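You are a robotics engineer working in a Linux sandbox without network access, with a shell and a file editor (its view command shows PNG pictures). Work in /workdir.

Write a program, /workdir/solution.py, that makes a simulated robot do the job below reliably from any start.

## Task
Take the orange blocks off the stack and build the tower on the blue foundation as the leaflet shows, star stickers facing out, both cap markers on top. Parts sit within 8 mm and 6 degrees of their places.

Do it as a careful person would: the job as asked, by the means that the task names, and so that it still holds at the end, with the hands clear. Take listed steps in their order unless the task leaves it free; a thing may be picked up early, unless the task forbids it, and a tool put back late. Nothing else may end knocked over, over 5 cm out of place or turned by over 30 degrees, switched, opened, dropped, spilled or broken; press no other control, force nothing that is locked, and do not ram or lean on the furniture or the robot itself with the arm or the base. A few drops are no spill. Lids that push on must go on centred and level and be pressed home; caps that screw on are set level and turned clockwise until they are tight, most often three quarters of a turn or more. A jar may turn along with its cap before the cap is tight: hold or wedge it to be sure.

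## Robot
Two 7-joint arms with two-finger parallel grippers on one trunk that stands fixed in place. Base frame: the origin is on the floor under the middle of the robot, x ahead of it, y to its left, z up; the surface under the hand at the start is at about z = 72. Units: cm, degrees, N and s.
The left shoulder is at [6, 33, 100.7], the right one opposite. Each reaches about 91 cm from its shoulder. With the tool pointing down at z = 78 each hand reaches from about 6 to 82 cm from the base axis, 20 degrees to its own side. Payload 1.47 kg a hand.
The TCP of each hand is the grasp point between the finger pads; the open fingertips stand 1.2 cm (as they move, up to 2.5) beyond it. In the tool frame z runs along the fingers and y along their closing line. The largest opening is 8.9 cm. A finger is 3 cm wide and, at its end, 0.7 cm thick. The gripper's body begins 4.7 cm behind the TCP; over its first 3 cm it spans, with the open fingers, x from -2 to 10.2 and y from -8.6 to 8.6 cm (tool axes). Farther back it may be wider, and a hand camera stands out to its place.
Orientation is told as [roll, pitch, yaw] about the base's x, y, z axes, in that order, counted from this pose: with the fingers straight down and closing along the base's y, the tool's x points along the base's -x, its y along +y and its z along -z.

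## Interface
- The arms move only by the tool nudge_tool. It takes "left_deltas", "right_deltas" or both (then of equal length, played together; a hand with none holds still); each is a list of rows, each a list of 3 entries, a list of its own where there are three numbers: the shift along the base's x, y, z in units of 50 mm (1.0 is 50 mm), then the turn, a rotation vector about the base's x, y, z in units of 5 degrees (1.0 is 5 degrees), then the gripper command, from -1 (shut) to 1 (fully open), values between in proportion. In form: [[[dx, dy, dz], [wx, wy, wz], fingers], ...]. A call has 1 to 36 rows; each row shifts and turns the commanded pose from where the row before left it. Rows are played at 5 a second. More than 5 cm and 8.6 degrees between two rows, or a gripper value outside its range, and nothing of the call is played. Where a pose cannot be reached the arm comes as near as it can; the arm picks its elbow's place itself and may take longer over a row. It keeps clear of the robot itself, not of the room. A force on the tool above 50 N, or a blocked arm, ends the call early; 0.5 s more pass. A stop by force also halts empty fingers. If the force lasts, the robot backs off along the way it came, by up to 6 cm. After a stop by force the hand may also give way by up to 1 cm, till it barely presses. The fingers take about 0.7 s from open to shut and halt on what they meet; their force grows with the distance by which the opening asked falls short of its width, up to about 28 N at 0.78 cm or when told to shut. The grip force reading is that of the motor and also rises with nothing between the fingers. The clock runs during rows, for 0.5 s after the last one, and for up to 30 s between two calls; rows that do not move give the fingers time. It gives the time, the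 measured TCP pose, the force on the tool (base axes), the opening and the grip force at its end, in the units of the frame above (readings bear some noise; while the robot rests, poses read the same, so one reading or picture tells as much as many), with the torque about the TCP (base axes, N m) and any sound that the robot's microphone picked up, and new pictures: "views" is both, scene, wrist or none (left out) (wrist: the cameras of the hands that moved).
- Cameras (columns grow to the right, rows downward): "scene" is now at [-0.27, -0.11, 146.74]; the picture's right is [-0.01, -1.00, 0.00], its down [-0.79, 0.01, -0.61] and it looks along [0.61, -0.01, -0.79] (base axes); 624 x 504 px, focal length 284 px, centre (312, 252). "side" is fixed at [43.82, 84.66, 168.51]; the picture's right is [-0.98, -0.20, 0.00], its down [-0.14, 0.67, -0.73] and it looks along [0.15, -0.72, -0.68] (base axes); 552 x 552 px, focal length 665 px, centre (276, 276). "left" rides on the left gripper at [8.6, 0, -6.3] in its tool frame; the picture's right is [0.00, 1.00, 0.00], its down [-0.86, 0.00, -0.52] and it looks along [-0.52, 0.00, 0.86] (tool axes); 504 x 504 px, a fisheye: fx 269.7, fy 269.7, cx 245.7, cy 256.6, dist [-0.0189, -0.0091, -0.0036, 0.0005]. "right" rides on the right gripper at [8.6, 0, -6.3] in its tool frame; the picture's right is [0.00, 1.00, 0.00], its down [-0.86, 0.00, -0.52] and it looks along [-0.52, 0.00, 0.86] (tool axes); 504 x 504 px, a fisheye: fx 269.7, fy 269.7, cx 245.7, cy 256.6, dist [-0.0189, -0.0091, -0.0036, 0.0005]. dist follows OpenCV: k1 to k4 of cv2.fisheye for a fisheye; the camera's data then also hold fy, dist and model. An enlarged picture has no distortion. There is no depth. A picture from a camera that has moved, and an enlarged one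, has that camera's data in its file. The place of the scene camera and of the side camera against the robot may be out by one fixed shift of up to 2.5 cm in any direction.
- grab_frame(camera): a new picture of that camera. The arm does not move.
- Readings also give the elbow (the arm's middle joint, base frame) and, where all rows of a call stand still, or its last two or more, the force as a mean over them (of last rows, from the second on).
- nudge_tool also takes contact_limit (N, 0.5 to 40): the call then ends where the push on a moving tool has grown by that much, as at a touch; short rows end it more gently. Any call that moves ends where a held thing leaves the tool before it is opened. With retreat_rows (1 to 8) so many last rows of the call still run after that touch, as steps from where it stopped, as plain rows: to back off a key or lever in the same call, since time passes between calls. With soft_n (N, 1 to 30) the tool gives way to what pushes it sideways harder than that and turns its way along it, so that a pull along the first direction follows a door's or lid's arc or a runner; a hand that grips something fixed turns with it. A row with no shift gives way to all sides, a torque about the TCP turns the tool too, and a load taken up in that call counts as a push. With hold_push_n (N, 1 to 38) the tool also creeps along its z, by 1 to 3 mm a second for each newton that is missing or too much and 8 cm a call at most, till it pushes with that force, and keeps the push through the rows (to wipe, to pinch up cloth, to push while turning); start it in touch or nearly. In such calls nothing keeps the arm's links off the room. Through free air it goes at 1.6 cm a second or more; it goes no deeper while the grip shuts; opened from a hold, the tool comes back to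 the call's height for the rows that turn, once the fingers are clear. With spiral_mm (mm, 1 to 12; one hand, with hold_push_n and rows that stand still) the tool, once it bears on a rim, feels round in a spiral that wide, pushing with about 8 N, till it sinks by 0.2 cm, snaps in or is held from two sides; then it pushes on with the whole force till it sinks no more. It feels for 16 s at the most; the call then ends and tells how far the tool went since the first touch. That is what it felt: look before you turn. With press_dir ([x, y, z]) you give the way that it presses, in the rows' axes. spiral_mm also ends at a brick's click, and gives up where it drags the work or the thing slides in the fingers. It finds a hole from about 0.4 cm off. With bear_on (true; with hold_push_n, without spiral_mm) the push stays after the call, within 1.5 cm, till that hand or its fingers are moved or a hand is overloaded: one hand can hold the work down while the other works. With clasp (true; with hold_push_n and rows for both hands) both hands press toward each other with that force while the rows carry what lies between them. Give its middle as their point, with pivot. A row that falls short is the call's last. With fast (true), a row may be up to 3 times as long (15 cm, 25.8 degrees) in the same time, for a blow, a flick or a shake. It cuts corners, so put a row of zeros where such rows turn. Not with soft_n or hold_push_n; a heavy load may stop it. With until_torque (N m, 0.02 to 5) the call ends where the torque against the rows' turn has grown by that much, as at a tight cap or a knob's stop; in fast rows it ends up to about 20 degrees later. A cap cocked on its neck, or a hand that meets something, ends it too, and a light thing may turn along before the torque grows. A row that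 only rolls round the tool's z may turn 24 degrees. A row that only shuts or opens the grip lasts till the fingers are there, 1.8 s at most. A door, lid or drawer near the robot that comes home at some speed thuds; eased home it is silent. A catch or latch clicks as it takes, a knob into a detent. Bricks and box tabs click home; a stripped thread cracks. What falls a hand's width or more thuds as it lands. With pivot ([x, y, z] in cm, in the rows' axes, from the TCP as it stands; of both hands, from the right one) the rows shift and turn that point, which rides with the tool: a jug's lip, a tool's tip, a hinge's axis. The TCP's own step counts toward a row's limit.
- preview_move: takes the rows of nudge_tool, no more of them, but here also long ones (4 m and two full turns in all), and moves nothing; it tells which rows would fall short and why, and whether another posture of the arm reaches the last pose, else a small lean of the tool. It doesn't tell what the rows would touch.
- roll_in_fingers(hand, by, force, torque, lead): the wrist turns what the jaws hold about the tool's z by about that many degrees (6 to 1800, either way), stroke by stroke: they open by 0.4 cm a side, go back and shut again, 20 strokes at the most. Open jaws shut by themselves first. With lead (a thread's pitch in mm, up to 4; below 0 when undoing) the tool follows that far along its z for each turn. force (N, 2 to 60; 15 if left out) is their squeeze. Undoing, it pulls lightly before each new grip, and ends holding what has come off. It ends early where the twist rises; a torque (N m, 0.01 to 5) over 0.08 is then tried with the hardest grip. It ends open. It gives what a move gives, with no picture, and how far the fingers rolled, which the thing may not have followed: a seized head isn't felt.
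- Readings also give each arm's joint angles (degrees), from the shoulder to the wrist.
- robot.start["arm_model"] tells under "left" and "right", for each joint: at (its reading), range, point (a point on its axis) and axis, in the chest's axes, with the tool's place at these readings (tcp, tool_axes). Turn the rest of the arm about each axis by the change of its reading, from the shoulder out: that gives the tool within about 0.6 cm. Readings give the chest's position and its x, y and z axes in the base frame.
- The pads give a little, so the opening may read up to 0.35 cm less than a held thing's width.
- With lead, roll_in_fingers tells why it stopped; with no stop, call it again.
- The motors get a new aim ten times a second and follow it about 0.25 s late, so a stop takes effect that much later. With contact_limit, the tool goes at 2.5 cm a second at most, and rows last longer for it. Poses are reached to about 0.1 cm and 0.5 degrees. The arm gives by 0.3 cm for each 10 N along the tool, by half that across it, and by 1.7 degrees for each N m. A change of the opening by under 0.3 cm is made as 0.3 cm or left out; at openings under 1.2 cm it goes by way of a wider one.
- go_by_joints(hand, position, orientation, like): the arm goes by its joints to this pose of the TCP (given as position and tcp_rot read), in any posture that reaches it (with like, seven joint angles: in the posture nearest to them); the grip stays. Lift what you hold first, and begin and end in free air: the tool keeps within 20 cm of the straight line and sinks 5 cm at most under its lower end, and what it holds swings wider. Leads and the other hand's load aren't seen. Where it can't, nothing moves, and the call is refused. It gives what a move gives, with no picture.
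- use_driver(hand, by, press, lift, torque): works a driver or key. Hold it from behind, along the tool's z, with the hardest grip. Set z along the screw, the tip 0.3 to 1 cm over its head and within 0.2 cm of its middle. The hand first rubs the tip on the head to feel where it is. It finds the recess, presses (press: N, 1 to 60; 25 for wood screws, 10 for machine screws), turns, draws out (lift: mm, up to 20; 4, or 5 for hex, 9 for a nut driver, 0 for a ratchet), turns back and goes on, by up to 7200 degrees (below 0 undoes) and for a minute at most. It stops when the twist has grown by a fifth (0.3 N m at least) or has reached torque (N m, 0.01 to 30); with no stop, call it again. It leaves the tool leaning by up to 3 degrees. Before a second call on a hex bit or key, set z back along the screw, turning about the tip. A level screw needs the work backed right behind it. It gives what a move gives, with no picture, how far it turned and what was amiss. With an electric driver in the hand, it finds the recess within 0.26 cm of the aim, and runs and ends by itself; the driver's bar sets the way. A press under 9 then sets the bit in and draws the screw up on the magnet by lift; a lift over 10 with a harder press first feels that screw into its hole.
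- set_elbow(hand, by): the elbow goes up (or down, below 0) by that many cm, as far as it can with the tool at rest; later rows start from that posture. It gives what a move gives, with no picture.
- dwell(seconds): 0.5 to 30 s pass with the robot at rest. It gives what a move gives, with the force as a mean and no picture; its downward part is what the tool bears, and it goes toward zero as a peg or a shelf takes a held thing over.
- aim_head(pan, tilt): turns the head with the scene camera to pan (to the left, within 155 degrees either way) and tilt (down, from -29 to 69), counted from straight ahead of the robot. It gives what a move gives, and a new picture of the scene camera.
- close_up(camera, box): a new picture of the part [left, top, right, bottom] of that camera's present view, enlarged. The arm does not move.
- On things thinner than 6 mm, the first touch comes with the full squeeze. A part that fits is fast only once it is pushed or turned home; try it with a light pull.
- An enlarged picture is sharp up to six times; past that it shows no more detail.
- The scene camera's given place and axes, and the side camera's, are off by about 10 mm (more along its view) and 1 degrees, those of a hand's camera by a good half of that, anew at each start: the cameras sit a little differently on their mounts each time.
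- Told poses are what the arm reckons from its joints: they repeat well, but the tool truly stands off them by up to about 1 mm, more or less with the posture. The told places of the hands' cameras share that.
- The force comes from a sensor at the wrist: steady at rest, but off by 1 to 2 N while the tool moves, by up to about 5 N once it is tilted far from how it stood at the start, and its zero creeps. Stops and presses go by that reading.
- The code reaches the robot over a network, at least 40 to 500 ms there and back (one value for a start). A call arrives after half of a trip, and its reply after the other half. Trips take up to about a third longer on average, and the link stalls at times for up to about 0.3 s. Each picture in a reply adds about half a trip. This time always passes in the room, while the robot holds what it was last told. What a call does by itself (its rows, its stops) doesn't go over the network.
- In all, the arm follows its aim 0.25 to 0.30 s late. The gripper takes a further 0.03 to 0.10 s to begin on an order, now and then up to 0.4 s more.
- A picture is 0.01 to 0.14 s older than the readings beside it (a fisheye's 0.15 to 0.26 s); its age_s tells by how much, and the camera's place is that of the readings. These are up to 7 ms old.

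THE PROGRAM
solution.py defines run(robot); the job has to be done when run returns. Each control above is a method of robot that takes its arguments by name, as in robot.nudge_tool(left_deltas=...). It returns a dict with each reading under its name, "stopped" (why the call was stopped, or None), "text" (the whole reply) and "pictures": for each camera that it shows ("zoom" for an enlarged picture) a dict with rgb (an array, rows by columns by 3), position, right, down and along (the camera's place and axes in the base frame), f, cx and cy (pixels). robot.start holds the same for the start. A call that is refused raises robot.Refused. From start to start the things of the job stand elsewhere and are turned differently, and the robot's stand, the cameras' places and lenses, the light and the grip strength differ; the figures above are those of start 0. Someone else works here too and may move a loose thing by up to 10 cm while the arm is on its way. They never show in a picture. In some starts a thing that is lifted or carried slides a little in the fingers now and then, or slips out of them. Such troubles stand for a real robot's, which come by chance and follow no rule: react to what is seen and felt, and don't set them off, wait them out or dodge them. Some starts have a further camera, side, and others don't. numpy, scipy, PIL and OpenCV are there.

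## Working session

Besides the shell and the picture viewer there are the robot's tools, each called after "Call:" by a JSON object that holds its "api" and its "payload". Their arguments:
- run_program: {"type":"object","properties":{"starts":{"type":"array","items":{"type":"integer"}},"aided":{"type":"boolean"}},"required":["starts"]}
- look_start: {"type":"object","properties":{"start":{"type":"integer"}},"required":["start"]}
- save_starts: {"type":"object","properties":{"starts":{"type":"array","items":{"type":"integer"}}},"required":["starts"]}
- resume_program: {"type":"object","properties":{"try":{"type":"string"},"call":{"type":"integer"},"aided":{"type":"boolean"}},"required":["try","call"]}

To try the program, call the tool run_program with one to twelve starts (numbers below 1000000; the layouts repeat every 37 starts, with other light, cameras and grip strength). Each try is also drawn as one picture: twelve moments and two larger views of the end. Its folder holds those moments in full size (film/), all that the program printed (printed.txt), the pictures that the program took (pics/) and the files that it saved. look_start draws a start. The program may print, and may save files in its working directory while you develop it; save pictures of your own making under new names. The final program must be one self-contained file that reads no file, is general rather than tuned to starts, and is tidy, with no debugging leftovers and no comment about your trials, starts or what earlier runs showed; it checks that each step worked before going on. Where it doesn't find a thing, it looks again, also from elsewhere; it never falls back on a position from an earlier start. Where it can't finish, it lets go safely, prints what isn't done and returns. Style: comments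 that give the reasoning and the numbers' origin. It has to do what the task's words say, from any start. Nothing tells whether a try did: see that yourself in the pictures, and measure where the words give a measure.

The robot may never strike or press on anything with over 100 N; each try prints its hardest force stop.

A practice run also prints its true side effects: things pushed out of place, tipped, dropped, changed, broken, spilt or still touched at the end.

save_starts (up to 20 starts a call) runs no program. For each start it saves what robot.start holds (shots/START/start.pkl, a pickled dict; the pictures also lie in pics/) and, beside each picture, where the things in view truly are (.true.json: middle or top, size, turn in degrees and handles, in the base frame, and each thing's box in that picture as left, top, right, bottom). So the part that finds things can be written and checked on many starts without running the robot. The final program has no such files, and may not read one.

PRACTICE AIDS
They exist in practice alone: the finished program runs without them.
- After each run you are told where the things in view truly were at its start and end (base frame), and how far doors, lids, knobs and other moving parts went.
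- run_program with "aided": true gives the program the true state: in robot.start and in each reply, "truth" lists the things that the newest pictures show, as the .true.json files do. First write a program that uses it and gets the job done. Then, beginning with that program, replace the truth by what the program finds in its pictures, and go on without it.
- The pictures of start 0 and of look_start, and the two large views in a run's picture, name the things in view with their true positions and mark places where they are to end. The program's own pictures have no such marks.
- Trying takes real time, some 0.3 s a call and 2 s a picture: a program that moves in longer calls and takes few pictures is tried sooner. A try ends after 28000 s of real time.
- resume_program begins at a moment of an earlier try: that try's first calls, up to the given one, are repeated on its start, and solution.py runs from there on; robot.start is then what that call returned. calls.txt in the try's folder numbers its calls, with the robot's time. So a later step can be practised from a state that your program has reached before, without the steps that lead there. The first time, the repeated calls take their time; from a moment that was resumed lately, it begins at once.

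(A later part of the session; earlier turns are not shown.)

Call:
{"api": "run_program", "payload": {"starts": [500,501,502,503,504,505,506,507,508,509,510,511]}}

```text
start 500: the program ran to its end; ended at 709 s after 345 calls; force stops 0; side effects: none; picture: runs/030_start500/film.png
truly, at the start (base frame, cm): foundation plate middle [50.5, -22.7, 74.8], turned 1.0 degrees; practice block middle [47.2, 18.4, 91.5], turned -81.0 degrees; practice block middle [67.6, 21.7, 91.5], turned -81.0 degrees; practice block middle [45.6, 28.6, 91.5], turned -81.0 degrees; practice block middle [66.0, 31.9, 91.5], turned -81.0 degrees; practice block middle [47.2, 18.4, 81.3], turned -81.0 degrees; practice block middle [67.6, 21.7, 81.3], turned -81.0 degrees; practice block middle [45.6, 28.6, 81.3], turned -81.0 degrees; practice block middle [66.0, 31.9, 81.3], turned -81.0 degrees; starred practice block middle [48.9, 8.3, 81.3], turned -81.0 degrees; starred practice block middle [69.2, 11.5, 81.3], turned -81.0 degrees; cap marker middle [46.5, -48.3, 76.7], turned 140.0 degrees; cap marker middle [58.9, -61.3, 76.7], turned 102.0 degrees
truly, at the end (base frame, cm): foundation plate middle [50.5, -22.7, 74.8], turned 1.0 degrees; practice block middle [66.0, -22.1, 81.3], turned -179.0 degrees; practice block middle [55.7, -22.6, 81.3], turned -179.0 degrees; practice block middle [45.2, -22.8, 81.3], turned -179.0 degrees; practice block middle [35.0, -23.1, 81.3], turned -179.0 degrees; practice block middle [60.9, -27.5, 91.5], turned -89.0 degrees; practice block middle [60.5, -17.2, 91.5], turned -88.0 degrees; practice block middle [40.3, -28.0, 91.5], turned -89.0 degrees; practice block middle [40.1, -17.6, 91.5], turned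 -89.0 degrees; starred practice block middle [50.7, -27.8, 101.7], turned -89.0 degrees; starred practice block middle [50.5, -17.4, 101.7], turned 92.0 degrees; cap marker middle [45.2, -17.8, 110.2], turned -178.0 degrees; cap marker middle [55.6, -27.7, 110.2], turned -179.0 degrees
The tower stands as the leaflet shows.

start 501: the program ran to its end; ended at 730 s after 347 calls; force stops 0; side effects: none; picture: runs/030_start501/film.png
truly, at the start (base frame, cm): foundation plate middle [67.9, -15.0, 74.8], turned 92.0 degrees; practice block middle [49.9, 35.9, 91.5], turned -95.0 degrees; practice block middle [70.4, 34.0, 91.5], turned -95.0 degrees; practice block middle [50.9, 46.2, 91.5], turned -95.0 degrees; practice block middle [71.4, 44.2, 91.5], turned -95.0 degrees; practice block middle [49.9, 35.9, 81.3], turned -95.0 degrees; practice block middle [70.4, 34.0, 81.3], turned -95.0 degrees; practice block middle [50.9, 46.2, 81.3], turned -95.0 degrees; practice block middle [71.4, 44.2, 81.3], turned -95.0 degrees; starred practice block middle [48.9, 25.7, 81.3], turned -95.0 degrees; starred practice block middle [69.5, 23.7, 81.3], turned -95.0 degrees; cap marker middle [42.5, -45.5, 76.7], turned 103.0 degrees; cap marker middle [40.4, -23.4, 76.7], turned 148.0 degrees
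truly, at the end (base frame, cm): foundation plate middle [67.9, -15.0, 74.8], turned 92.0 degrees; practice block middle [68.3, -30.4, 81.3], turned -88.0 degrees; practice block middle [68.0, -20.3, 81.3], turned -88.0 degrees; practice block middle [67.6, -9.9, 81.3], turned -88.0 degrees; practice block middle [67.2, 0.2, 81.3], turned -88.0 degrees; practice block middle [73.4, -24.9, 91.5], turned -178.0 degrees; practice block middle [72.6, -4.4, 91.5], turned -178.0 degrees; practice block middle [62.2, -4.7, 91.5], turned -178.0 degrees; practice block middle [62.9, -25.3, 91.5], turned -178.0 degrees; starred practice block middle [73.1, -14.4, 101.7], turned 2.0 degrees; starred practice block middle [62.6, -15.0, 101.7], turned -178.0 degrees; cap marker middle [62.7, -20.0, 110.2], turned 92.0 degrees; cap marker middle [72.7, -9.5, 110.2], turned -178.0 degrees
The tower stands as the leaflet shows.

start 502: the program ran to its end; ended at 901 s after 384 calls; force stops 0; side effects: none; picture: runs/030_start502/film.png
truly, at the start (base frame, cm): foundation plate middle [54.6, -1.5, 74.8], turned -44.0 degrees; practice block middle [50.8, 42.6, 91.5], turned -82.0 degrees; practice block middle [71.2, 45.5, 91.5], turned -82.0 degrees; practice block middle [49.3, 52.8, 91.5], turned -82.0 degrees; practice block middle [69.8, 55.7, 91.5], turned -82.0 degrees; practice block middle [50.8, 42.6, 81.3], turned -82.0 degrees; practice block middle [71.2, 45.5, 81.3], turned -82.0 degrees; practice block middle [49.3, 52.8, 81.3], turned -82.0 degrees; practice block middle [69.8, 55.7, 81.3], turned -82.0 degrees; starred practice block middle [52.2, 32.4, 81.3], turned -82.0 degrees; starred practice block middle [72.7, 35.3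, 81.3], turned -82.0 degrees; cap marker middle [46.3, -32.5, 76.7], turned -56.0 degrees; cap marker middle [62.1, -32.5, 76.7], turned -33.0 degrees; stack plate middle [61.0, 44.0, 74.8], turned -82.0 degrees
truly, at the end (base frame, cm): foundation plate middle [54.6, -1.5, 74.8], turned -44.0 degrees; practice block middle [65.6, -12.3, 81.3], turned 136.0 degrees; practice block middle [58.3, -5.2, 81.3], turned -44.0 degrees; practice block middle [50.9, 2.0, 81.3], turned 135.0 degrees; practice block middle [43.6, 9.3, 81.3], turned 136.0 degrees; practice block middle [65.5, -4.8, 91.5], turned -134.0 degrees; practice block middle [58.2, -12.2, 91.5], turned -134.0 degrees; practice block middle [50.8, 9.4, 91.5], turned -134.0 degrees; practice block middle [43.6, 2.1, 91.5], turned -135.0 degrees; starred practice block middle [58.3, 2.6, 101.7], turned 46.0 degrees; starred practice block middle [50.9, -5.0, 101.7], turned -134.0 degrees; cap marker middle [54.4, 6.0, 110.2], turned -45.0 degrees; cap marker middle [54.6, -8.5, 110.2], turned -44.0 degrees
Looking again, as a block slipped out of the left hand.
The tower stands as the leaflet shows.

start 503: the program ran to its end; ended at 821 s after 347 calls; force stops 0; side effects: none; picture: runs/030_start503/film.png
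truly, at the start (base frame, cm): foundation plate middle [47.6, -12.6, 74.8], turned -114.0 degrees; practice block middle [42.6, 36.7, 91.5], turned -102.0 degrees; practice block middle [62.7, 32.4, 91.5], turned -102.0 degrees; practice block middle [44.7, 46.8, 91.5], turned -102.0 degrees; practice block middle [64.9, 42.5, 91.5], turned -102.0 degrees; practice block middle [42.6, 36.7, 81.3], turned -102.0 degrees; practice block middle [62.7, 32.4, 81.3], turned -102.0 degrees; practice block middle [44.7, 46.8, 81.3], turned -102.0 degrees; practice block middle [64.9, 42.5, 81.3], turned -102.0 degrees; starred practice block middle [40.4, 26.6, 81.3], turned -102.0 degrees; starred practice block middle [60.6, 22.3, 81.3], turned -102.0 degrees; cap marker middle [41.2, -51.9, 76.7], turned 120.0 degrees; cap marker middle [59.4, -57.0, 76.7], turned 63.0 degrees; stack plate middle [52.6, 34.6, 74.8], turned -102.0 degrees
truly, at the end (base frame, cm): foundation plate middle [47.6, -12.6, 74.8], turned -114.0 degrees; practice block middle [49.8, -7.9, 81.3], turned -114.0 degrees; practice block middle [53.9, 1.5, 81.3], turned -114.0 degrees; practice block middle [41.3, -26.6, 81.3], turned -114.0 degrees; practice block middle [45.6, -17.3, 81.3], turned -114.0 degrees; practice block middle [48.2, -24.1, 91.5], turned 156.0 degrees; practice block middle [56.6, -5.3, 91.5], turned 156.0 degrees; practice block middle [38.8, -19.9, 91.5], turned 156.0 degrees; practice block middle [47.1, -1.2, 91.5], turned 156.0 degrees; starred practice block middle [52.3, -14.6, 101.7], turned -24.0 degrees; starred practice block middle [42.9, -10.5, 101.7], turned 156.0 degrees; cap marker middle [40.8, -15.3, 110.2], turned 156.0 degrees; cap marker middle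 [54.3, -10.0, 110.2], turned 156.0 degrees
The tower stands as the leaflet shows.

start 504: the program ran to its end; ended at 803 s after 376 calls; force stops 0; side effects: none; picture: runs/030_start504/film.png
truly, at the start (base frame, cm): foundation plate middle [61.1, -8.0, 74.8], turned 15.0 degrees; practice block middle [47.3, 31.8, 91.5], turned -99.0 degrees; practice block middle [67.7, 28.6, 91.5], turned -99.0 degrees; practice block middle [48.9, 42.0, 91.5], turned -99.0 degrees; practice block middle [69.3, 38.8, 91.5], turned -99.0 degrees; practice block middle [47.3, 31.8, 81.3], turned -99.0 degrees; practice block middle [67.7, 28.6, 81.3], turned -99.0 degrees; practice block middle [48.9, 42.0, 81.3], turned -99.0 degrees; practice block middle [69.3, 38.8, 81.3], turned -99.0 degrees; starred practice block middle [45.7, 21.6, 81.3], turned -99.0 degrees; starred practice block middle [66.1, 18.4, 81.3], turned -99.0 degrees; cap marker middle [49.9, -36.8, 76.7], turned -61.0 degrees; cap marker middle [68.3, -33.1, 76.7], turned 165.0 degrees
truly, at the end (base frame, cm): foundation plate middle [61.1, -8.0, 74.8], turned 15.0 degrees; practice block middle [56.0, -9.3, 81.3], turned -165.0 degrees; practice block middle [76.0, -3.8, 81.3], turned -165.0 degrees; practice block middle [46.2, -11.9, 81.3], turned -165.0 degrees; practice block middle [66.1, -6.5, 81.3], turned -165.0 degrees; practice block middle [52.4, -15.8, 91.5], turned -75.0 degrees; practice block middle [72.3, -10.3, 91.5], turned -75.0 degrees; practice block middle [49.8, -5.6, 91.5], turned -75.0 degrees; practice block middle [69.6, -0.5, 91.5], turned -75.0 degrees; starred practice block middle [62.2, -12.8, 101.7], turned -75.0 degrees; starred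 practice block middle [59.5, -2.8, 101.7], turned 105.0 degrees; cap marker middle [54.7, -4.2, 110.2], turned 15.0 degrees; cap marker middle [67.2, -11.8, 110.2], turned -165.0 degrees
Looking again, as the grip on a cap failed.
The tower stands as the leaflet shows.

start 505: the program ran to its end; ended at 779 s after 350 calls; force stops 0; side effects: none; picture: runs/030_start505/film.png
truly, at the start (base frame, cm): foundation plate middle [59.8, -20.4, 74.8], turned 72.0 degrees; practice block middle [46.6, 26.3, 91.5], turned -87.0 degrees; practice block middle [67.2, 27.3, 91.5], turned -87.0 degrees; practice block middle [46.1, 36.6, 91.5], turned -87.0 degrees; practice block middle [66.7, 37.6, 91.5], turned -87.0 degrees; practice block middle [46.6, 26.3, 81.3], turned -87.0 degrees; practice block middle [67.2, 27.3, 81.3], turned -87.0 degrees; practice block middle [46.1, 36.6, 81.3], turned -87.0 degrees; practice block middle [66.7, 37.6, 81.3], turned -87.0 degrees; starred practice block middle [47.1, 16.0, 81.3], turned -87.0 degrees; starred practice block middle [67.7, 17.0, 81.3], turned -87.0 degrees; cap marker middle [50.8, -59.7, 76.7], turned 5.0 degrees; cap marker middle [71.1, -54.3, 76.7], turned -108.0 degrees
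truly, at the end (base frame, cm): foundation plate middle [59.8, -20.4, 74.8], turned 72.0 degrees; practice block middle [54.9, -35.1, 81.3], turned -108.0 degrees; practice block middle [58.0, -25.3, 81.3], turned -108.0 degrees; practice block middle [64.5, -5.5, 81.3], turned -108.0 degrees; practice block middle [61.4, -15.5, 81.3], turned -108.0 degrees; practice block middle [61.4, -31.6, 91.5], turned 162.0 degrees; practice block middle [67.8, -12.1, 91.5], turned 162.0 degrees; practice block middle [51.6, -28.6, 91.5], turned 162.0 degrees; practice block middle [57.9, -8.8, 91.5], turned 162.0 degrees; starred practice block middle [64.6, -22.0, 101.7], turned -18.0 degrees; starred practice block middle [54.7, -18.7, 101.7], turned 162.0 degrees; cap marker middle [53.3, -23.7, 110.2], turned 72.0 degrees; cap marker middle [66.2, -17.1, 110.2], turned -108.0 degrees
The tower stands as the leaflet shows.

start 506: the program ran to its end; ended at 965 s after 377 calls; force stops 0; side effects: none; picture: runs/030_start506/film.png
truly, at the start (base frame, cm): foundation plate middle [73.7, -7.5, 74.8], turned 176.0 degrees; practice block middle [53.4, 26.3, 91.5], turned -84.0 degrees; practice block middle [73.9, 28.5, 91.5], turned -84.0 degrees; practice block middle [52.3, 36.5, 91.5], turned -84.0 degrees; practice block middle [72.8, 38.7, 91.5], turned -84.0 degrees; practice block middle [53.4, 26.3, 81.3], turned -84.0 degrees; practice block middle [73.9, 28.5, 81.3], turned -84.0 degrees; practice block middle [52.3, 36.5, 81.3], turned -84.0 degrees; practice block middle [72.8, 38.7, 81.3], turned -84.0 degrees; starred practice block middle [54.5, 16.0, 81.3], turned -84.0 degrees; starred practice block middle [75.0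, 18.2, 81.3], turned -84.0 degrees; cap marker middle [63.0, -63.1, 76.7], turned -4.0 degrees; cap marker middle [59.3, -29.9, 76.7], turned -178.0 degrees
truly, at the end (base frame, cm): foundation plate middle [73.7, -7.5, 74.8], turned 176.0 degrees; practice block middle [88.9, -8.4, 81.3], turned 176.0 degrees; practice block middle [58.1, -6.6, 81.3], turned 177.0 degrees; practice block middle [68.3, -7.2, 81.3], turned 177.0 degrees; practice block middle [78.6, -7.8, 81.3], turned 177.0 degrees; practice block middle [83.9, -2.9, 91.5], turned -93.0 degrees; practice block middle [63.3, -1.6, 91.5], turned -93.0 degrees; practice block middle [83.2, -13.3, 91.5], turned -94.0 degrees; practice block middle [62.8, -12.2, 91.5], turned -93.0 degrees; starred practice block middle [73.2, -12.5, 101.7], turned -94.0 degrees; starred practice block middle [73.7, -2.1, 101.7], turned 87.0 degrees; cap marker middle [78.0, -13.0, 110.2], turned -4.0 degrees; cap marker middle [68.4, -2.0, 110.2], turned 177.0 degrees
The tower stands as the leaflet shows.

start 507: the program ran to its end; ended at 792 s after 346 calls; force stops 0; side effects: none; picture: runs/030_start507/film.png
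truly, at the start (base frame, cm): foundation plate middle [60.4, -5.9, 74.8], turned 176.0 degrees; practice block middle [44.1, 36.0, 91.5], turned -84.0 degrees; practice block middle [64.6, 38.1, 91.5], turned -84.0 degrees; practice block middle [43.0, 46.3, 91.5], turned -84.0 degrees; practice block middle [63.6, 48.4, 91.5], turned -84.0 degrees; practice block middle [44.1, 36.0, 81.3], turned -84.0 degrees; practice block middle [64.6, 38.1, 81.3], turned -84.0 degrees; practice block middle [43.0, 46.3, 81.3], turned -84.0 degrees; practice block middle [63.6, 48.4, 81.3], turned -84.0 degrees; starred practice block middle [45.1, 25.8, 81.3], turned -84.0 degrees; starred practice block middle [65.7, 27.9, 81.3], turned -84.0 degrees; cap marker middle [56.8, -29.3, 76.7], turned 4.0 degrees; cap marker middle [53.2, -48.5, 76.7], turned -149.0 degrees
truly, at the end (base frame, cm): foundation plate middle [60.4, -5.9, 74.8], turned 176.0 degrees; practice block middle [65.6, -6.4, 81.3], turned 176.0 degrees; practice block middle [75.8, -7.1, 81.3], turned 176.0 degrees; practice block middle [55.3, -5.6, 81.3], turned 175.0 degrees; practice block middle [45.0, -4.8, 81.3], turned 176.0 degrees; practice block middle [50.4, 0.1, 91.5], turned -94.0 degrees; practice block middle [70.8, -1.4, 91.5], turned -94.0 degrees; practice block middle [49.5, -10.0, 91.5], turned -94.0 degrees; practice block middle [70.2, -11.7, 91.5], turned -94.0 degrees; starred practice block middle [59.8, -11.0, 101.7], turned -94.0 degrees; starred practice block middle [60.5, -0.8, 101.7], turned 86.0 degrees; cap marker middle [64.9, -11.5, 110.2], turned -4.0 degrees; cap marker middle [55.4, -0.4, 110.2], turned -94.0 degrees
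The tower stands as the leaflet shows.

start 508: the program ran to its end; ended at 889 s after 383 calls; force stops 0; side effects: none; picture: runs/030_start508/film.png
truly, at the start (base frame, cm): foundation plate middle [59.5, 4.5, 74.8], turned -15.0 degrees; practice block middle [51.8, 41.9, 91.5], turned -81.0 degrees; practice block middle [72.2, 45.2, 91.5], turned -81.0 degrees; practice block middle [50.2, 52.1, 91.5], turned -81.0 degrees; practice block middle [70.6, 55.4, 91.5], turned -81.0 degrees; practice block middle [51.8, 41.9, 81.3], turned -81.0 degrees; practice block middle [72.2, 45.2, 81.3], turned -81.0 degrees; practice block middle [50.2, 52.1, 81.3], turned -81.0 degrees; practice block middle [70.6, 55.4, 81.3], turned -81.0 degrees; starred practice block middle [53.5, 31.7, 81.3], turned -81.0 degrees; starred practice block middle [73.9, 35.0, 81.3], turned -81.0 degrees; cap marker middle [58.3, -20.2, 76.7], turned -118.0 degrees; cap marker middle [46.0, -47.0, 76.7], turned 133.0 degrees
truly, at the end (base frame, cm): foundation plate middle [59.5, 4.5, 74.8], turned -15.0 degrees; practice block middle [44.6, 8.4, 81.3], turned 165.0 degrees; practice block middle [74.4, 0.7, 81.3], turned 165.0 degrees; practice block middle [54.5, 5.6, 81.3], turned 165.0 degrees; practice block middle [64.5, 3.3, 81.3], turned 165.0 degrees; practice block middle [50.8, 12.1, 91.5], turned -105.0 degrees; practice block middle [70.6, 6.9, 91.5], turned -105.0 degrees; practice block middle [68.0, -3.1, 91.5], turned -105.0 degrees; practice block middle [48.1, 2.1, 91.5], turned -105.0 degrees; starred practice block middle [60.7, 9.8, 101.7], turned 75.0 degrees; starred practice block middle [57.9, -0.8, 101.7], turned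 -105.0 degrees; cap marker middle [55.7, 10.8, 110.2], turned -105.0 degrees; cap marker middle [62.8, -1.9, 110.2], turned 165.0 degrees
Looking again, as a block slipped out of the left hand.
The tower stands as the leaflet shows.

start 509: the program ran to its end; ended at 809 s after 351 calls; force stops 0; side effects: none; picture: runs/030_start509/film.png
truly, at the start (base frame, cm): foundation plate middle [55.4, -13.6, 74.8], turned -12.0 degrees; practice block middle [51.7, 32.9, 91.5], turned -87.0 degrees; practice block middle [72.3, 34.0, 91.5], turned -87.0 degrees; practice block middle [51.1, 43.2, 91.5], turned -87.0 degrees; practice block middle [71.7, 44.3, 91.5], turned -87.0 degrees; practice block middle [51.7, 32.9, 81.3], turned -87.0 degrees; practice block middle [72.3, 34.0, 81.3], turned -87.0 degrees; practice block middle [51.1, 43.2, 81.3], turned -87.0 degrees; practice block middle [71.7, 44.3, 81.3], turned -87.0 degrees; starred practice block middle [52.2, 22.5, 81.3], turned -87.0 degrees; starred practice block middle [72.8, 23.7, 81.3], turned -87.0 degrees; cap marker middle [56.1, -56.0, 76.7], turned -30.0 degrees; cap marker middle [44.2, -40.1, 76.7], turned 5.0 degrees
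truly, at the end (base frame, cm): foundation plate middle [55.4, -13.6, 74.8], turned -12.0 degrees; practice block middle [70.6, -16.6, 81.3], turned 168.0 degrees; practice block middle [60.5, -14.6, 81.3], turned 168.0 degrees; practice block middle [50.4, -12.5, 81.3], turned 168.0 degrees; practice block middle [40.1, -10.4, 81.3], turned 169.0 degrees; practice block middle [66.3, -10.5, 91.5], turned -102.0 degrees; practice block middle [46.2, -6.1, 91.5], turned -102.0 degrees; practice block middle [64.2, -20.7, 91.5], turned -101.0 degrees; practice block middle [44.1, -16.7, 91.5], turned -102.0 degrees; starred practice block middle [56.2, -8.5, 101.7], turned 78.0 degrees; starred practice block middle [54.2, -18.8, 101.7], turned -102.0 degrees; cap marker middle [59.2, -19.6, 110.2], turned -12.0 degrees; cap marker middle [51.5, -7.4, 110.2], turned 78.0 degrees
The tower stands as the leaflet shows.

start 510: the program ran to its end; ended at 915 s after 379 calls; force stops 0; side effects: none; picture: runs/030_start510/film.png
truly, at the start (base frame, cm): foundation plate middle [52.5, -4.6, 74.8], turned -175.0 degrees; practice block middle [49.3, 29.7, 91.5], turned -79.0 degrees; practice block middle [69.5, 33.8, 91.5], turned -79.0 degrees; practice block middle [47.2, 39.8, 91.5], turned -79.0 degrees; practice block middle [67.5, 43.9, 91.5], turned -79.0 degrees; practice block middle [49.3, 29.7, 81.3], turned -79.0 degrees; practice block middle [69.5, 33.8, 81.3], turned -79.0 degrees; practice block middle [47.2, 39.8, 81.3], turned -79.0 degrees; practice block middle [67.5, 43.9, 81.3], turned -79.0 degrees; starred practice block middle [51.3, 19.6, 81.3], turned -79.0 degrees; starred practice block middle [71.5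, 23.6, 81.3], turned -79.0 degrees; cap marker middle [43.1, -36.7, 76.7], turned 173.0 degrees; cap marker middle [57.2, -31.5, 76.7], turned 172.0 degrees
truly, at the end (base frame, cm): foundation plate middle [52.5, -4.6, 74.8], turned -175.0 degrees; practice block middle [57.7, -4.1, 81.3], turned -175.0 degrees; practice block middle [67.9, -3.3, 81.3], turned -176.0 degrees; practice block middle [47.4, -5.2, 81.3], turned -175.0 degrees; practice block middle [37.1, -5.8, 81.3], turned -175.0 degrees; practice block middle [42.7, -10.6, 91.5], turned -85.0 degrees; practice block middle [63.0, -9.0, 91.5], turned -86.0 degrees; practice block middle [42.0, -0.2, 91.5], turned -86.0 degrees; practice block middle [62.4, 1.5, 91.5], turned -86.0 degrees; starred practice block middle [52.9, -9.5, 101.7], turned -86.0 degrees; starred practice block middle [52.2, 0.6, 101.7], turned 94.0 degrees; cap marker middle [47.0, 0.1, 110.2], turned -176.0 degrees; cap marker middle [58.1, -9.4, 110.2], turned -175.0 degrees
Looking again, as the grip on a cap failed.
The tower stands as the leaflet shows.

start 511: the program ran to its end; ended at 761 s after 349 calls; force stops 0; side effects: none; picture: runs/030_start511/film.png
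truly, at the start (base frame, cm): foundation plate middle [55.5, -14.3, 74.8], turned 169.0 degrees; practice block middle [49.2, 34.6, 91.5], turned -89.0 degrees; practice block middle [69.8, 35.0, 91.5], turned -89.0 degrees; practice block middle [49.0, 44.9, 91.5], turned -89.0 degrees; practice block middle [69.6, 45.3, 91.5], turned -89.0 degrees; practice block middle [49.2, 34.6, 81.3], turned -89.0 degrees; practice block middle [69.8, 35.0, 81.3], turned -89.0 degrees; practice block middle [49.0, 44.9, 81.3], turned -89.0 degrees; practice block middle [69.6, 45.3, 81.3], turned -89.0 degrees; starred practice block middle [49.4, 24.2, 81.3], turned -89.0 degrees; starred practice block middle [70.1, 24.7, 81.3], turned -89.0 degrees; cap marker middle [43.8, -46.4, 76.7], turned -61.0 degrees; cap marker middle [58.8, -41.5, 76.7], turned 145.0 degrees
truly, at the end (base frame, cm): foundation plate middle [55.5, -14.3, 74.8], turned 169.0 degrees; practice block middle [60.8, -15.1, 81.3], turned 169.0 degrees; practice block middle [70.8, -17.0, 81.3], turned 169.0 degrees; practice block middle [50.5, -13.2, 81.3], turned 169.0 degrees; practice block middle [40.4, -11.4, 81.3], turned 169.0 degrees; practice block middle [66.6, -10.8, 91.5], turned -100.0 degrees; practice block middle [46.3, -7.3, 91.5], turned -101.0 degrees; practice block middle [44.5, -17.4, 91.5], turned -101.0 degrees; practice block middle [64.7, -21.3, 91.5], turned -101.0 degrees; starred practice block middle [56.6, -9.2, 101.7], turned 79.0 degrees; starred practice block middle [54.5, -19.6, 101.7], turned -101.0 degrees; cap marker middle [51.6, -8.3, 110.2], turned -11.0 degrees; cap marker middle [59.6, -20.4, 110.2], turned 169.0 degrees
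The tower stands as the leaflet shows.
```

```bash
cd /workdir; ls runs | tail -20; ls runs/030_start500; cat verdict.py; md5sum solution.py v/solution_12b.py
```

```text
029_start463
029_start464
029_start465
029_start466
029_start467
029_start468
029_start469
029_start470
030_start500
030_start501
030_start502
030_start503
030_start504
030_start505
030_start506
030_start507
030_start508
030_start509
030_start510
030_start511
calls.txt
film
film.png
pics
printed.txt
solution.py
"""verdict.py FILE: checks the 'truly, at the end' lines pasted into FILE"""
import re,sys,numpy as np
P=10.3
def wrap(a,p): return (a+p/2)%p-p/2
for line in open(sys.argv[1]):
    if 'middle' not in line: continue
    T=[(n.strip(),np.array(eval(m)),float(y)) for n,m,y in re.findall(r'([a-z ]+) middle (\[.*?\]), turned (-?[\d.]+)',line)]
    _,F,fy=next(t for t in T if t[0].startswith('foundation')); a=np.radians(fy); X=np.array([np.cos(a),np.sin(a),0]); Y=np.array([-np.sin(a),np.cos(a),0])
    S=[('practice block',x,0,81.3,0) for x in(-1.5,-.5,.5,1.5)]+[('practice block',x,y,91.5,90) for x in(-1,1) for y in(-.5,.5)]+[('starred practice block',0,y,101.7,90*np.sign(y)) for y in(-.5,.5)]+[('cap marker',-.5,.5,110.2,0),('cap marker',.5,-.5,110.2,0)]
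    D=[];A=[]
    for n,x,y,z,yaw in S:
        p=F+P*(x*X+y*Y); p[2]=z; t=min((t for t in T if t[0]==n),key=lambda t:np.linalg.norm(t[1]-p))
        D.append(np.linalg.norm(t[1]-p)); A.append(abs(wrap(t[2]-fy-yaw,360 if n[0]=='s' else 180 if n[0]=='p' else 90)))
    print(line[:4],'worst %.1f mm %.0f deg'%(10*max(D),max(A)),'OK' if max(D)<.8 and max(A)<6 else 'FAIL')
791494bbe09874b01792009a9de88af1  solution.py
791494bbe09874b01792009a9de88af1  v/solution_12b.py
```

```bash
cd /workdir; for s in 500 501 502 503 504 505 506 507 508 509 510 511; do echo "== $s"; cat runs/030_start$s/printed.txt | cut -c1-200 | head -30; done; grep -l "truly" -r runs/030_start500 | head
```

```text
== 500
The tower stands as the leaflet shows.
== 501
The tower stands as the leaflet shows.
== 502
Looking again, as a block slipped out of the left hand.
The tower stands as the leaflet shows.
== 503
The tower stands as the leaflet shows.
== 504
Looking again, as the grip on a cap failed.
The tower stands as the leaflet shows.
== 505
The tower stands as the leaflet shows.
== 506
The tower stands as the leaflet shows.
== 507
The tower stands as the leaflet shows.
== 508
Looking again, as a block slipped out of the left hand.
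The tower stands as the leaflet shows.
== 509
The tower stands as the leaflet shows.
== 510
Looking again, as the grip on a cap failed.
The tower stands as the leaflet shows.
== 511
The tower stands as the leaflet shows.
```

View /workdir/runs/030_start504/film.png

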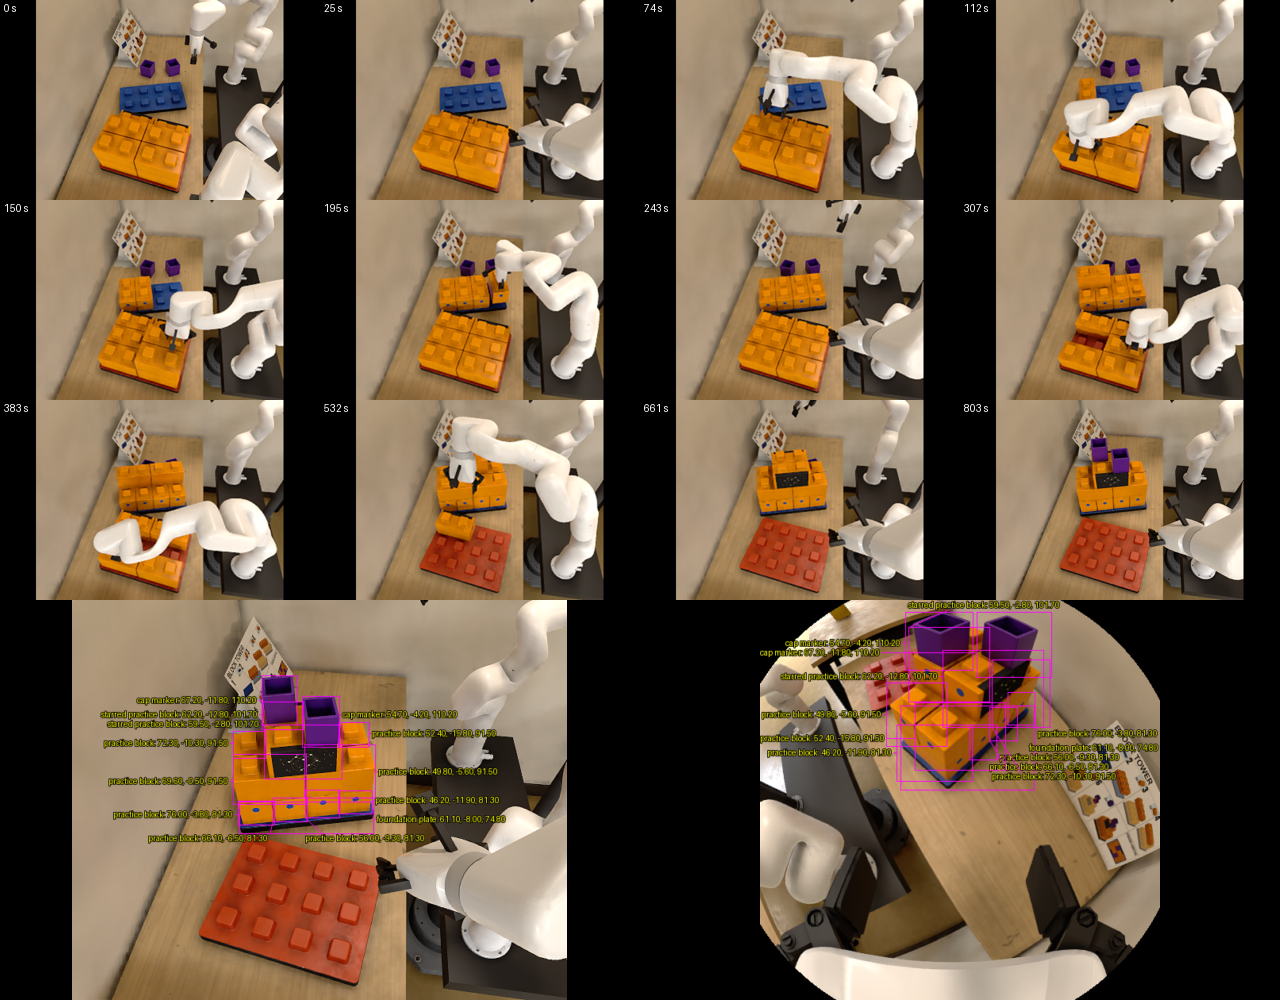

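```bash
cd /workdir; head -5 runs/030_start504/calls.txt | cut -c1-300; wc -l runs/030_start504/calls.txt; awk '{print substr($0,1,260)}' runs/030_start504/calls.txt | tail -90; ls runs/030_start504/pics | tail -40
```

```text
1 3.0 s go_by_joints
2 8.4 s go_by_joints
3 8.6 s grab_frame
4 13.6 s go_by_joints
5 13.8 s grab_frame
376 runs/030_start504/calls.txt
287 616.5 s go_by_joints
288 619.4 s nudge_tool
289 619.5 s grab_frame
290 619.8 s grab_frame
291 625.8 s nudge_tool
292 627.0 s nudge_tool
293 628.5 s nudge_tool
294 630.2 s nudge_tool
295 633.3 s nudge_tool
296 636.5 s go_by_joints
297 637.6 s go_by_joints
298 637.7 s grab_frame
299 639.7 s go_by_joints
300 639.8 s grab_frame
301 643.4 s go_by_joints
302 643.6 s grab_frame
303 646.1 s go_by_joints
304 646.3 s grab_frame
305 648.7 s go_by_joints
306 648.8 s grab_frame
307 652.4 s go_by_joints
308 653.9 s nudge_tool
309 655.0 s go_by_joints
310 655.2 s grab_frame
311 656.9 s go_by_joints
312 657.1 s grab_frame
313 660.7 s go_by_joints
314 660.8 s grab_frame
315 663.4 s go_by_joints
316 663.6 s grab_frame
317 666.0 s go_by_joints
318 666.1 s grab_frame
319 690.8 s go_by_joints
320 693.7 s nudge_tool
321 693.9 s grab_frame
322 694.1 s grab_frame
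323 699.7 s nudge_tool
324 701.1 s nudge_tool
325 702.8 s nudge_tool
326 703.9 s nudge_tool
327 710.2 s nudge_tool
328 710.3 s grab_frame
329 710.6 s grab_frame
330 715.6 s nudge_tool
331 717.0 s nudge_tool
332 719.0 s nudge_tool
333 719.2 s grab_frame
334 719.5 s grab_frame
335 722.8 s nudge_tool
336 725.4 s go_by_joints
337 728.6 s nudge_tool
338 728.8 s grab_frame
339 729.1 s grab_frame
340 734.8 s nudge_tool
341 736.3 s nudge_tool
342 738.0 s nudge_tool
343 739.0 s nudge_tool
344 745.1 s nudge_tool
345 745.3 s grab_frame
346 745.6 s grab_frame
347 750.4 s nudge_tool
348 751.7 s nudge_tool
349 754.0 s nudge_tool
350 754.2 s grab_frame
351 754.5 s grab_frame
352 756.7 s nudge_tool
353 759.6 s go_by_joints
354 760.5 s go_by_joints
355 760.6 s grab_frame
356 765.7 s go_by_joints
357 765.8 s grab_frame
358 769.4 s go_by_joints
359 769.5 s grab_frame
360 771.3 s go_by_joints
361 771.5 s grab_frame
362 773.8 s go_by_joints
363 773.9 s grab_frame
364 776.7 s go_by_joints
365 778.2 s nudge_tool
366 779.1 s go_by_joints
367 779.2 s grab_frame
368 784.2 s go_by_joints
369 784.4 s grab_frame
370 787.9 s go_by_joints
371 788.0 s grab_frame
372 789.9 s go_by_joints
373 790.0 s grab_frame
374 792.3 s go_by_joints
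375 792.5 s grab_frame
376 803.1 s go_by_joints
373_right.json
373_right.png
374_left.json
374_left.png
378_right.json
378_right.png
379_left.json
379_left.png
383_right.json
383_right.png
384_left.json
384_left.png
391_right.json
391_right.png
392_left.json
392_left.png
396_right.json
396_right.png
397_left.json
397_left.png
401_left.json
401_left.png
403_left.json
403_left.png
405_left.json
405_left.png
407_left.json
407_left.png
409_left.json
409_left.png
414_right.json
414_right.png
416_right.json
416_right.png
418_right.json
418_right.png
420_right.json
420_right.png
422_right.json
422_right.png
```

```bash
cd /workdir; grep -n "grip on" -B45 -A12 solution.py | head -150
```

```text
1939-
1940-    def look_close(self, arm):
1941-        """Views from a hand and from the parked one. Only the first tells exactly where things are for that hand."""
1942-        views = [self.eyes.look(arm), self.eyes.look(self.other(arm))]
1943-        views[1].slack *= 8
1944-        return views
1945-
1946-    # ---- one carry
1947-
1948-    def confirm(self, views, part):
1949-        """Measures a thing from near by. Returns whether it is still where it was."""
1950-        expected = part.T
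1951-        if not self.eyes.confirm(views, part):
1952-            raise Trouble(f'the {part.kind} does not show where it should')
1953-        return near(expected, part.T, 1.5, 8)
1954-
1955-    def approach(self, arm, carry):
1956-        """Brings the open hand near the part and measures it. Returns whether it lies the way up that was planned."""
1957-        part, grip = carry.part, carry.grip
1958-        self.park(self.other(arm))
1959-        self.rise(arm)
1960-        arm.opening = grip['opening']
1961-        self.travel(arm, self.viewpoint(arm, stand_off(part.T, grip)), carry.posture)
1962-        if abs(arm.gap - arm.opening) > 0.3:
1963-            arm.jaws(arm.opening)
1964-        views = self.look_close(arm)
1965-        if not self.confirm(views, part):
1966-            raise Trouble(f'the {part.kind} has been moved')
1967-        measured = part.T
1968-        if carry.rough and part.kind == 'cap':       # only from so near can its mouth be told surely from its socket
1969-            self.eyes.turn_right(views, part)
1970-        if not near(measured, part.T, 1.5, 8):
1971-            self.world.settle(part)
1972-            return False
1973-        return True
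1974-
1975-    def take(self, arm, carry):
1976-        """Grips the part and lifts it clear."""
1977-        part, grip = carry.part, carry.grip
1978-        touched = arm.feel([stand_off(part.T, grip), part.T @ grip['T']], BUMP)
1979-        if not touched:
1980-            arm.jaws(0)
1981-        if touched or abs(arm.gap - grip['width']) > 0.45:
1982-            arm.jaws(grip['opening'])
1983-            arm.glide([stand_off(part.T, grip)])
1984:            raise Trouble(f'the grip on a {part.kind} failed')
1985-        sidestep, first_gap = self.planner.sidestep(part, part.T), arm.gap
1986-        arm.load, arm.held, arm.swung, part.plate = part, inverse(arm.T) @ part.T, carry.rough, None
1987-        if carry.rough:
1988-            arm.glide([shifted(arm.aim, sidestep + (0, 0, grip['lift']))])
1989-            arm.held = inverse(carry.hold['T'])
1990-        else:
1991-            arm.glide([raised(arm.aim, grip['lift'])])
1992-            slide = SLIDE_PER_GAP * max(first_gap - arm.gap, 0)
1993-            arm.held = inverse(arm.T) @ raised(part.T, -slide)
1994-            arm.glide([raised(arm.aim, slide), shifted(arm.aim, sidestep + (0, 0, slide))])
1995-
1996-    def bring(self, arm, carry, spot):
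```

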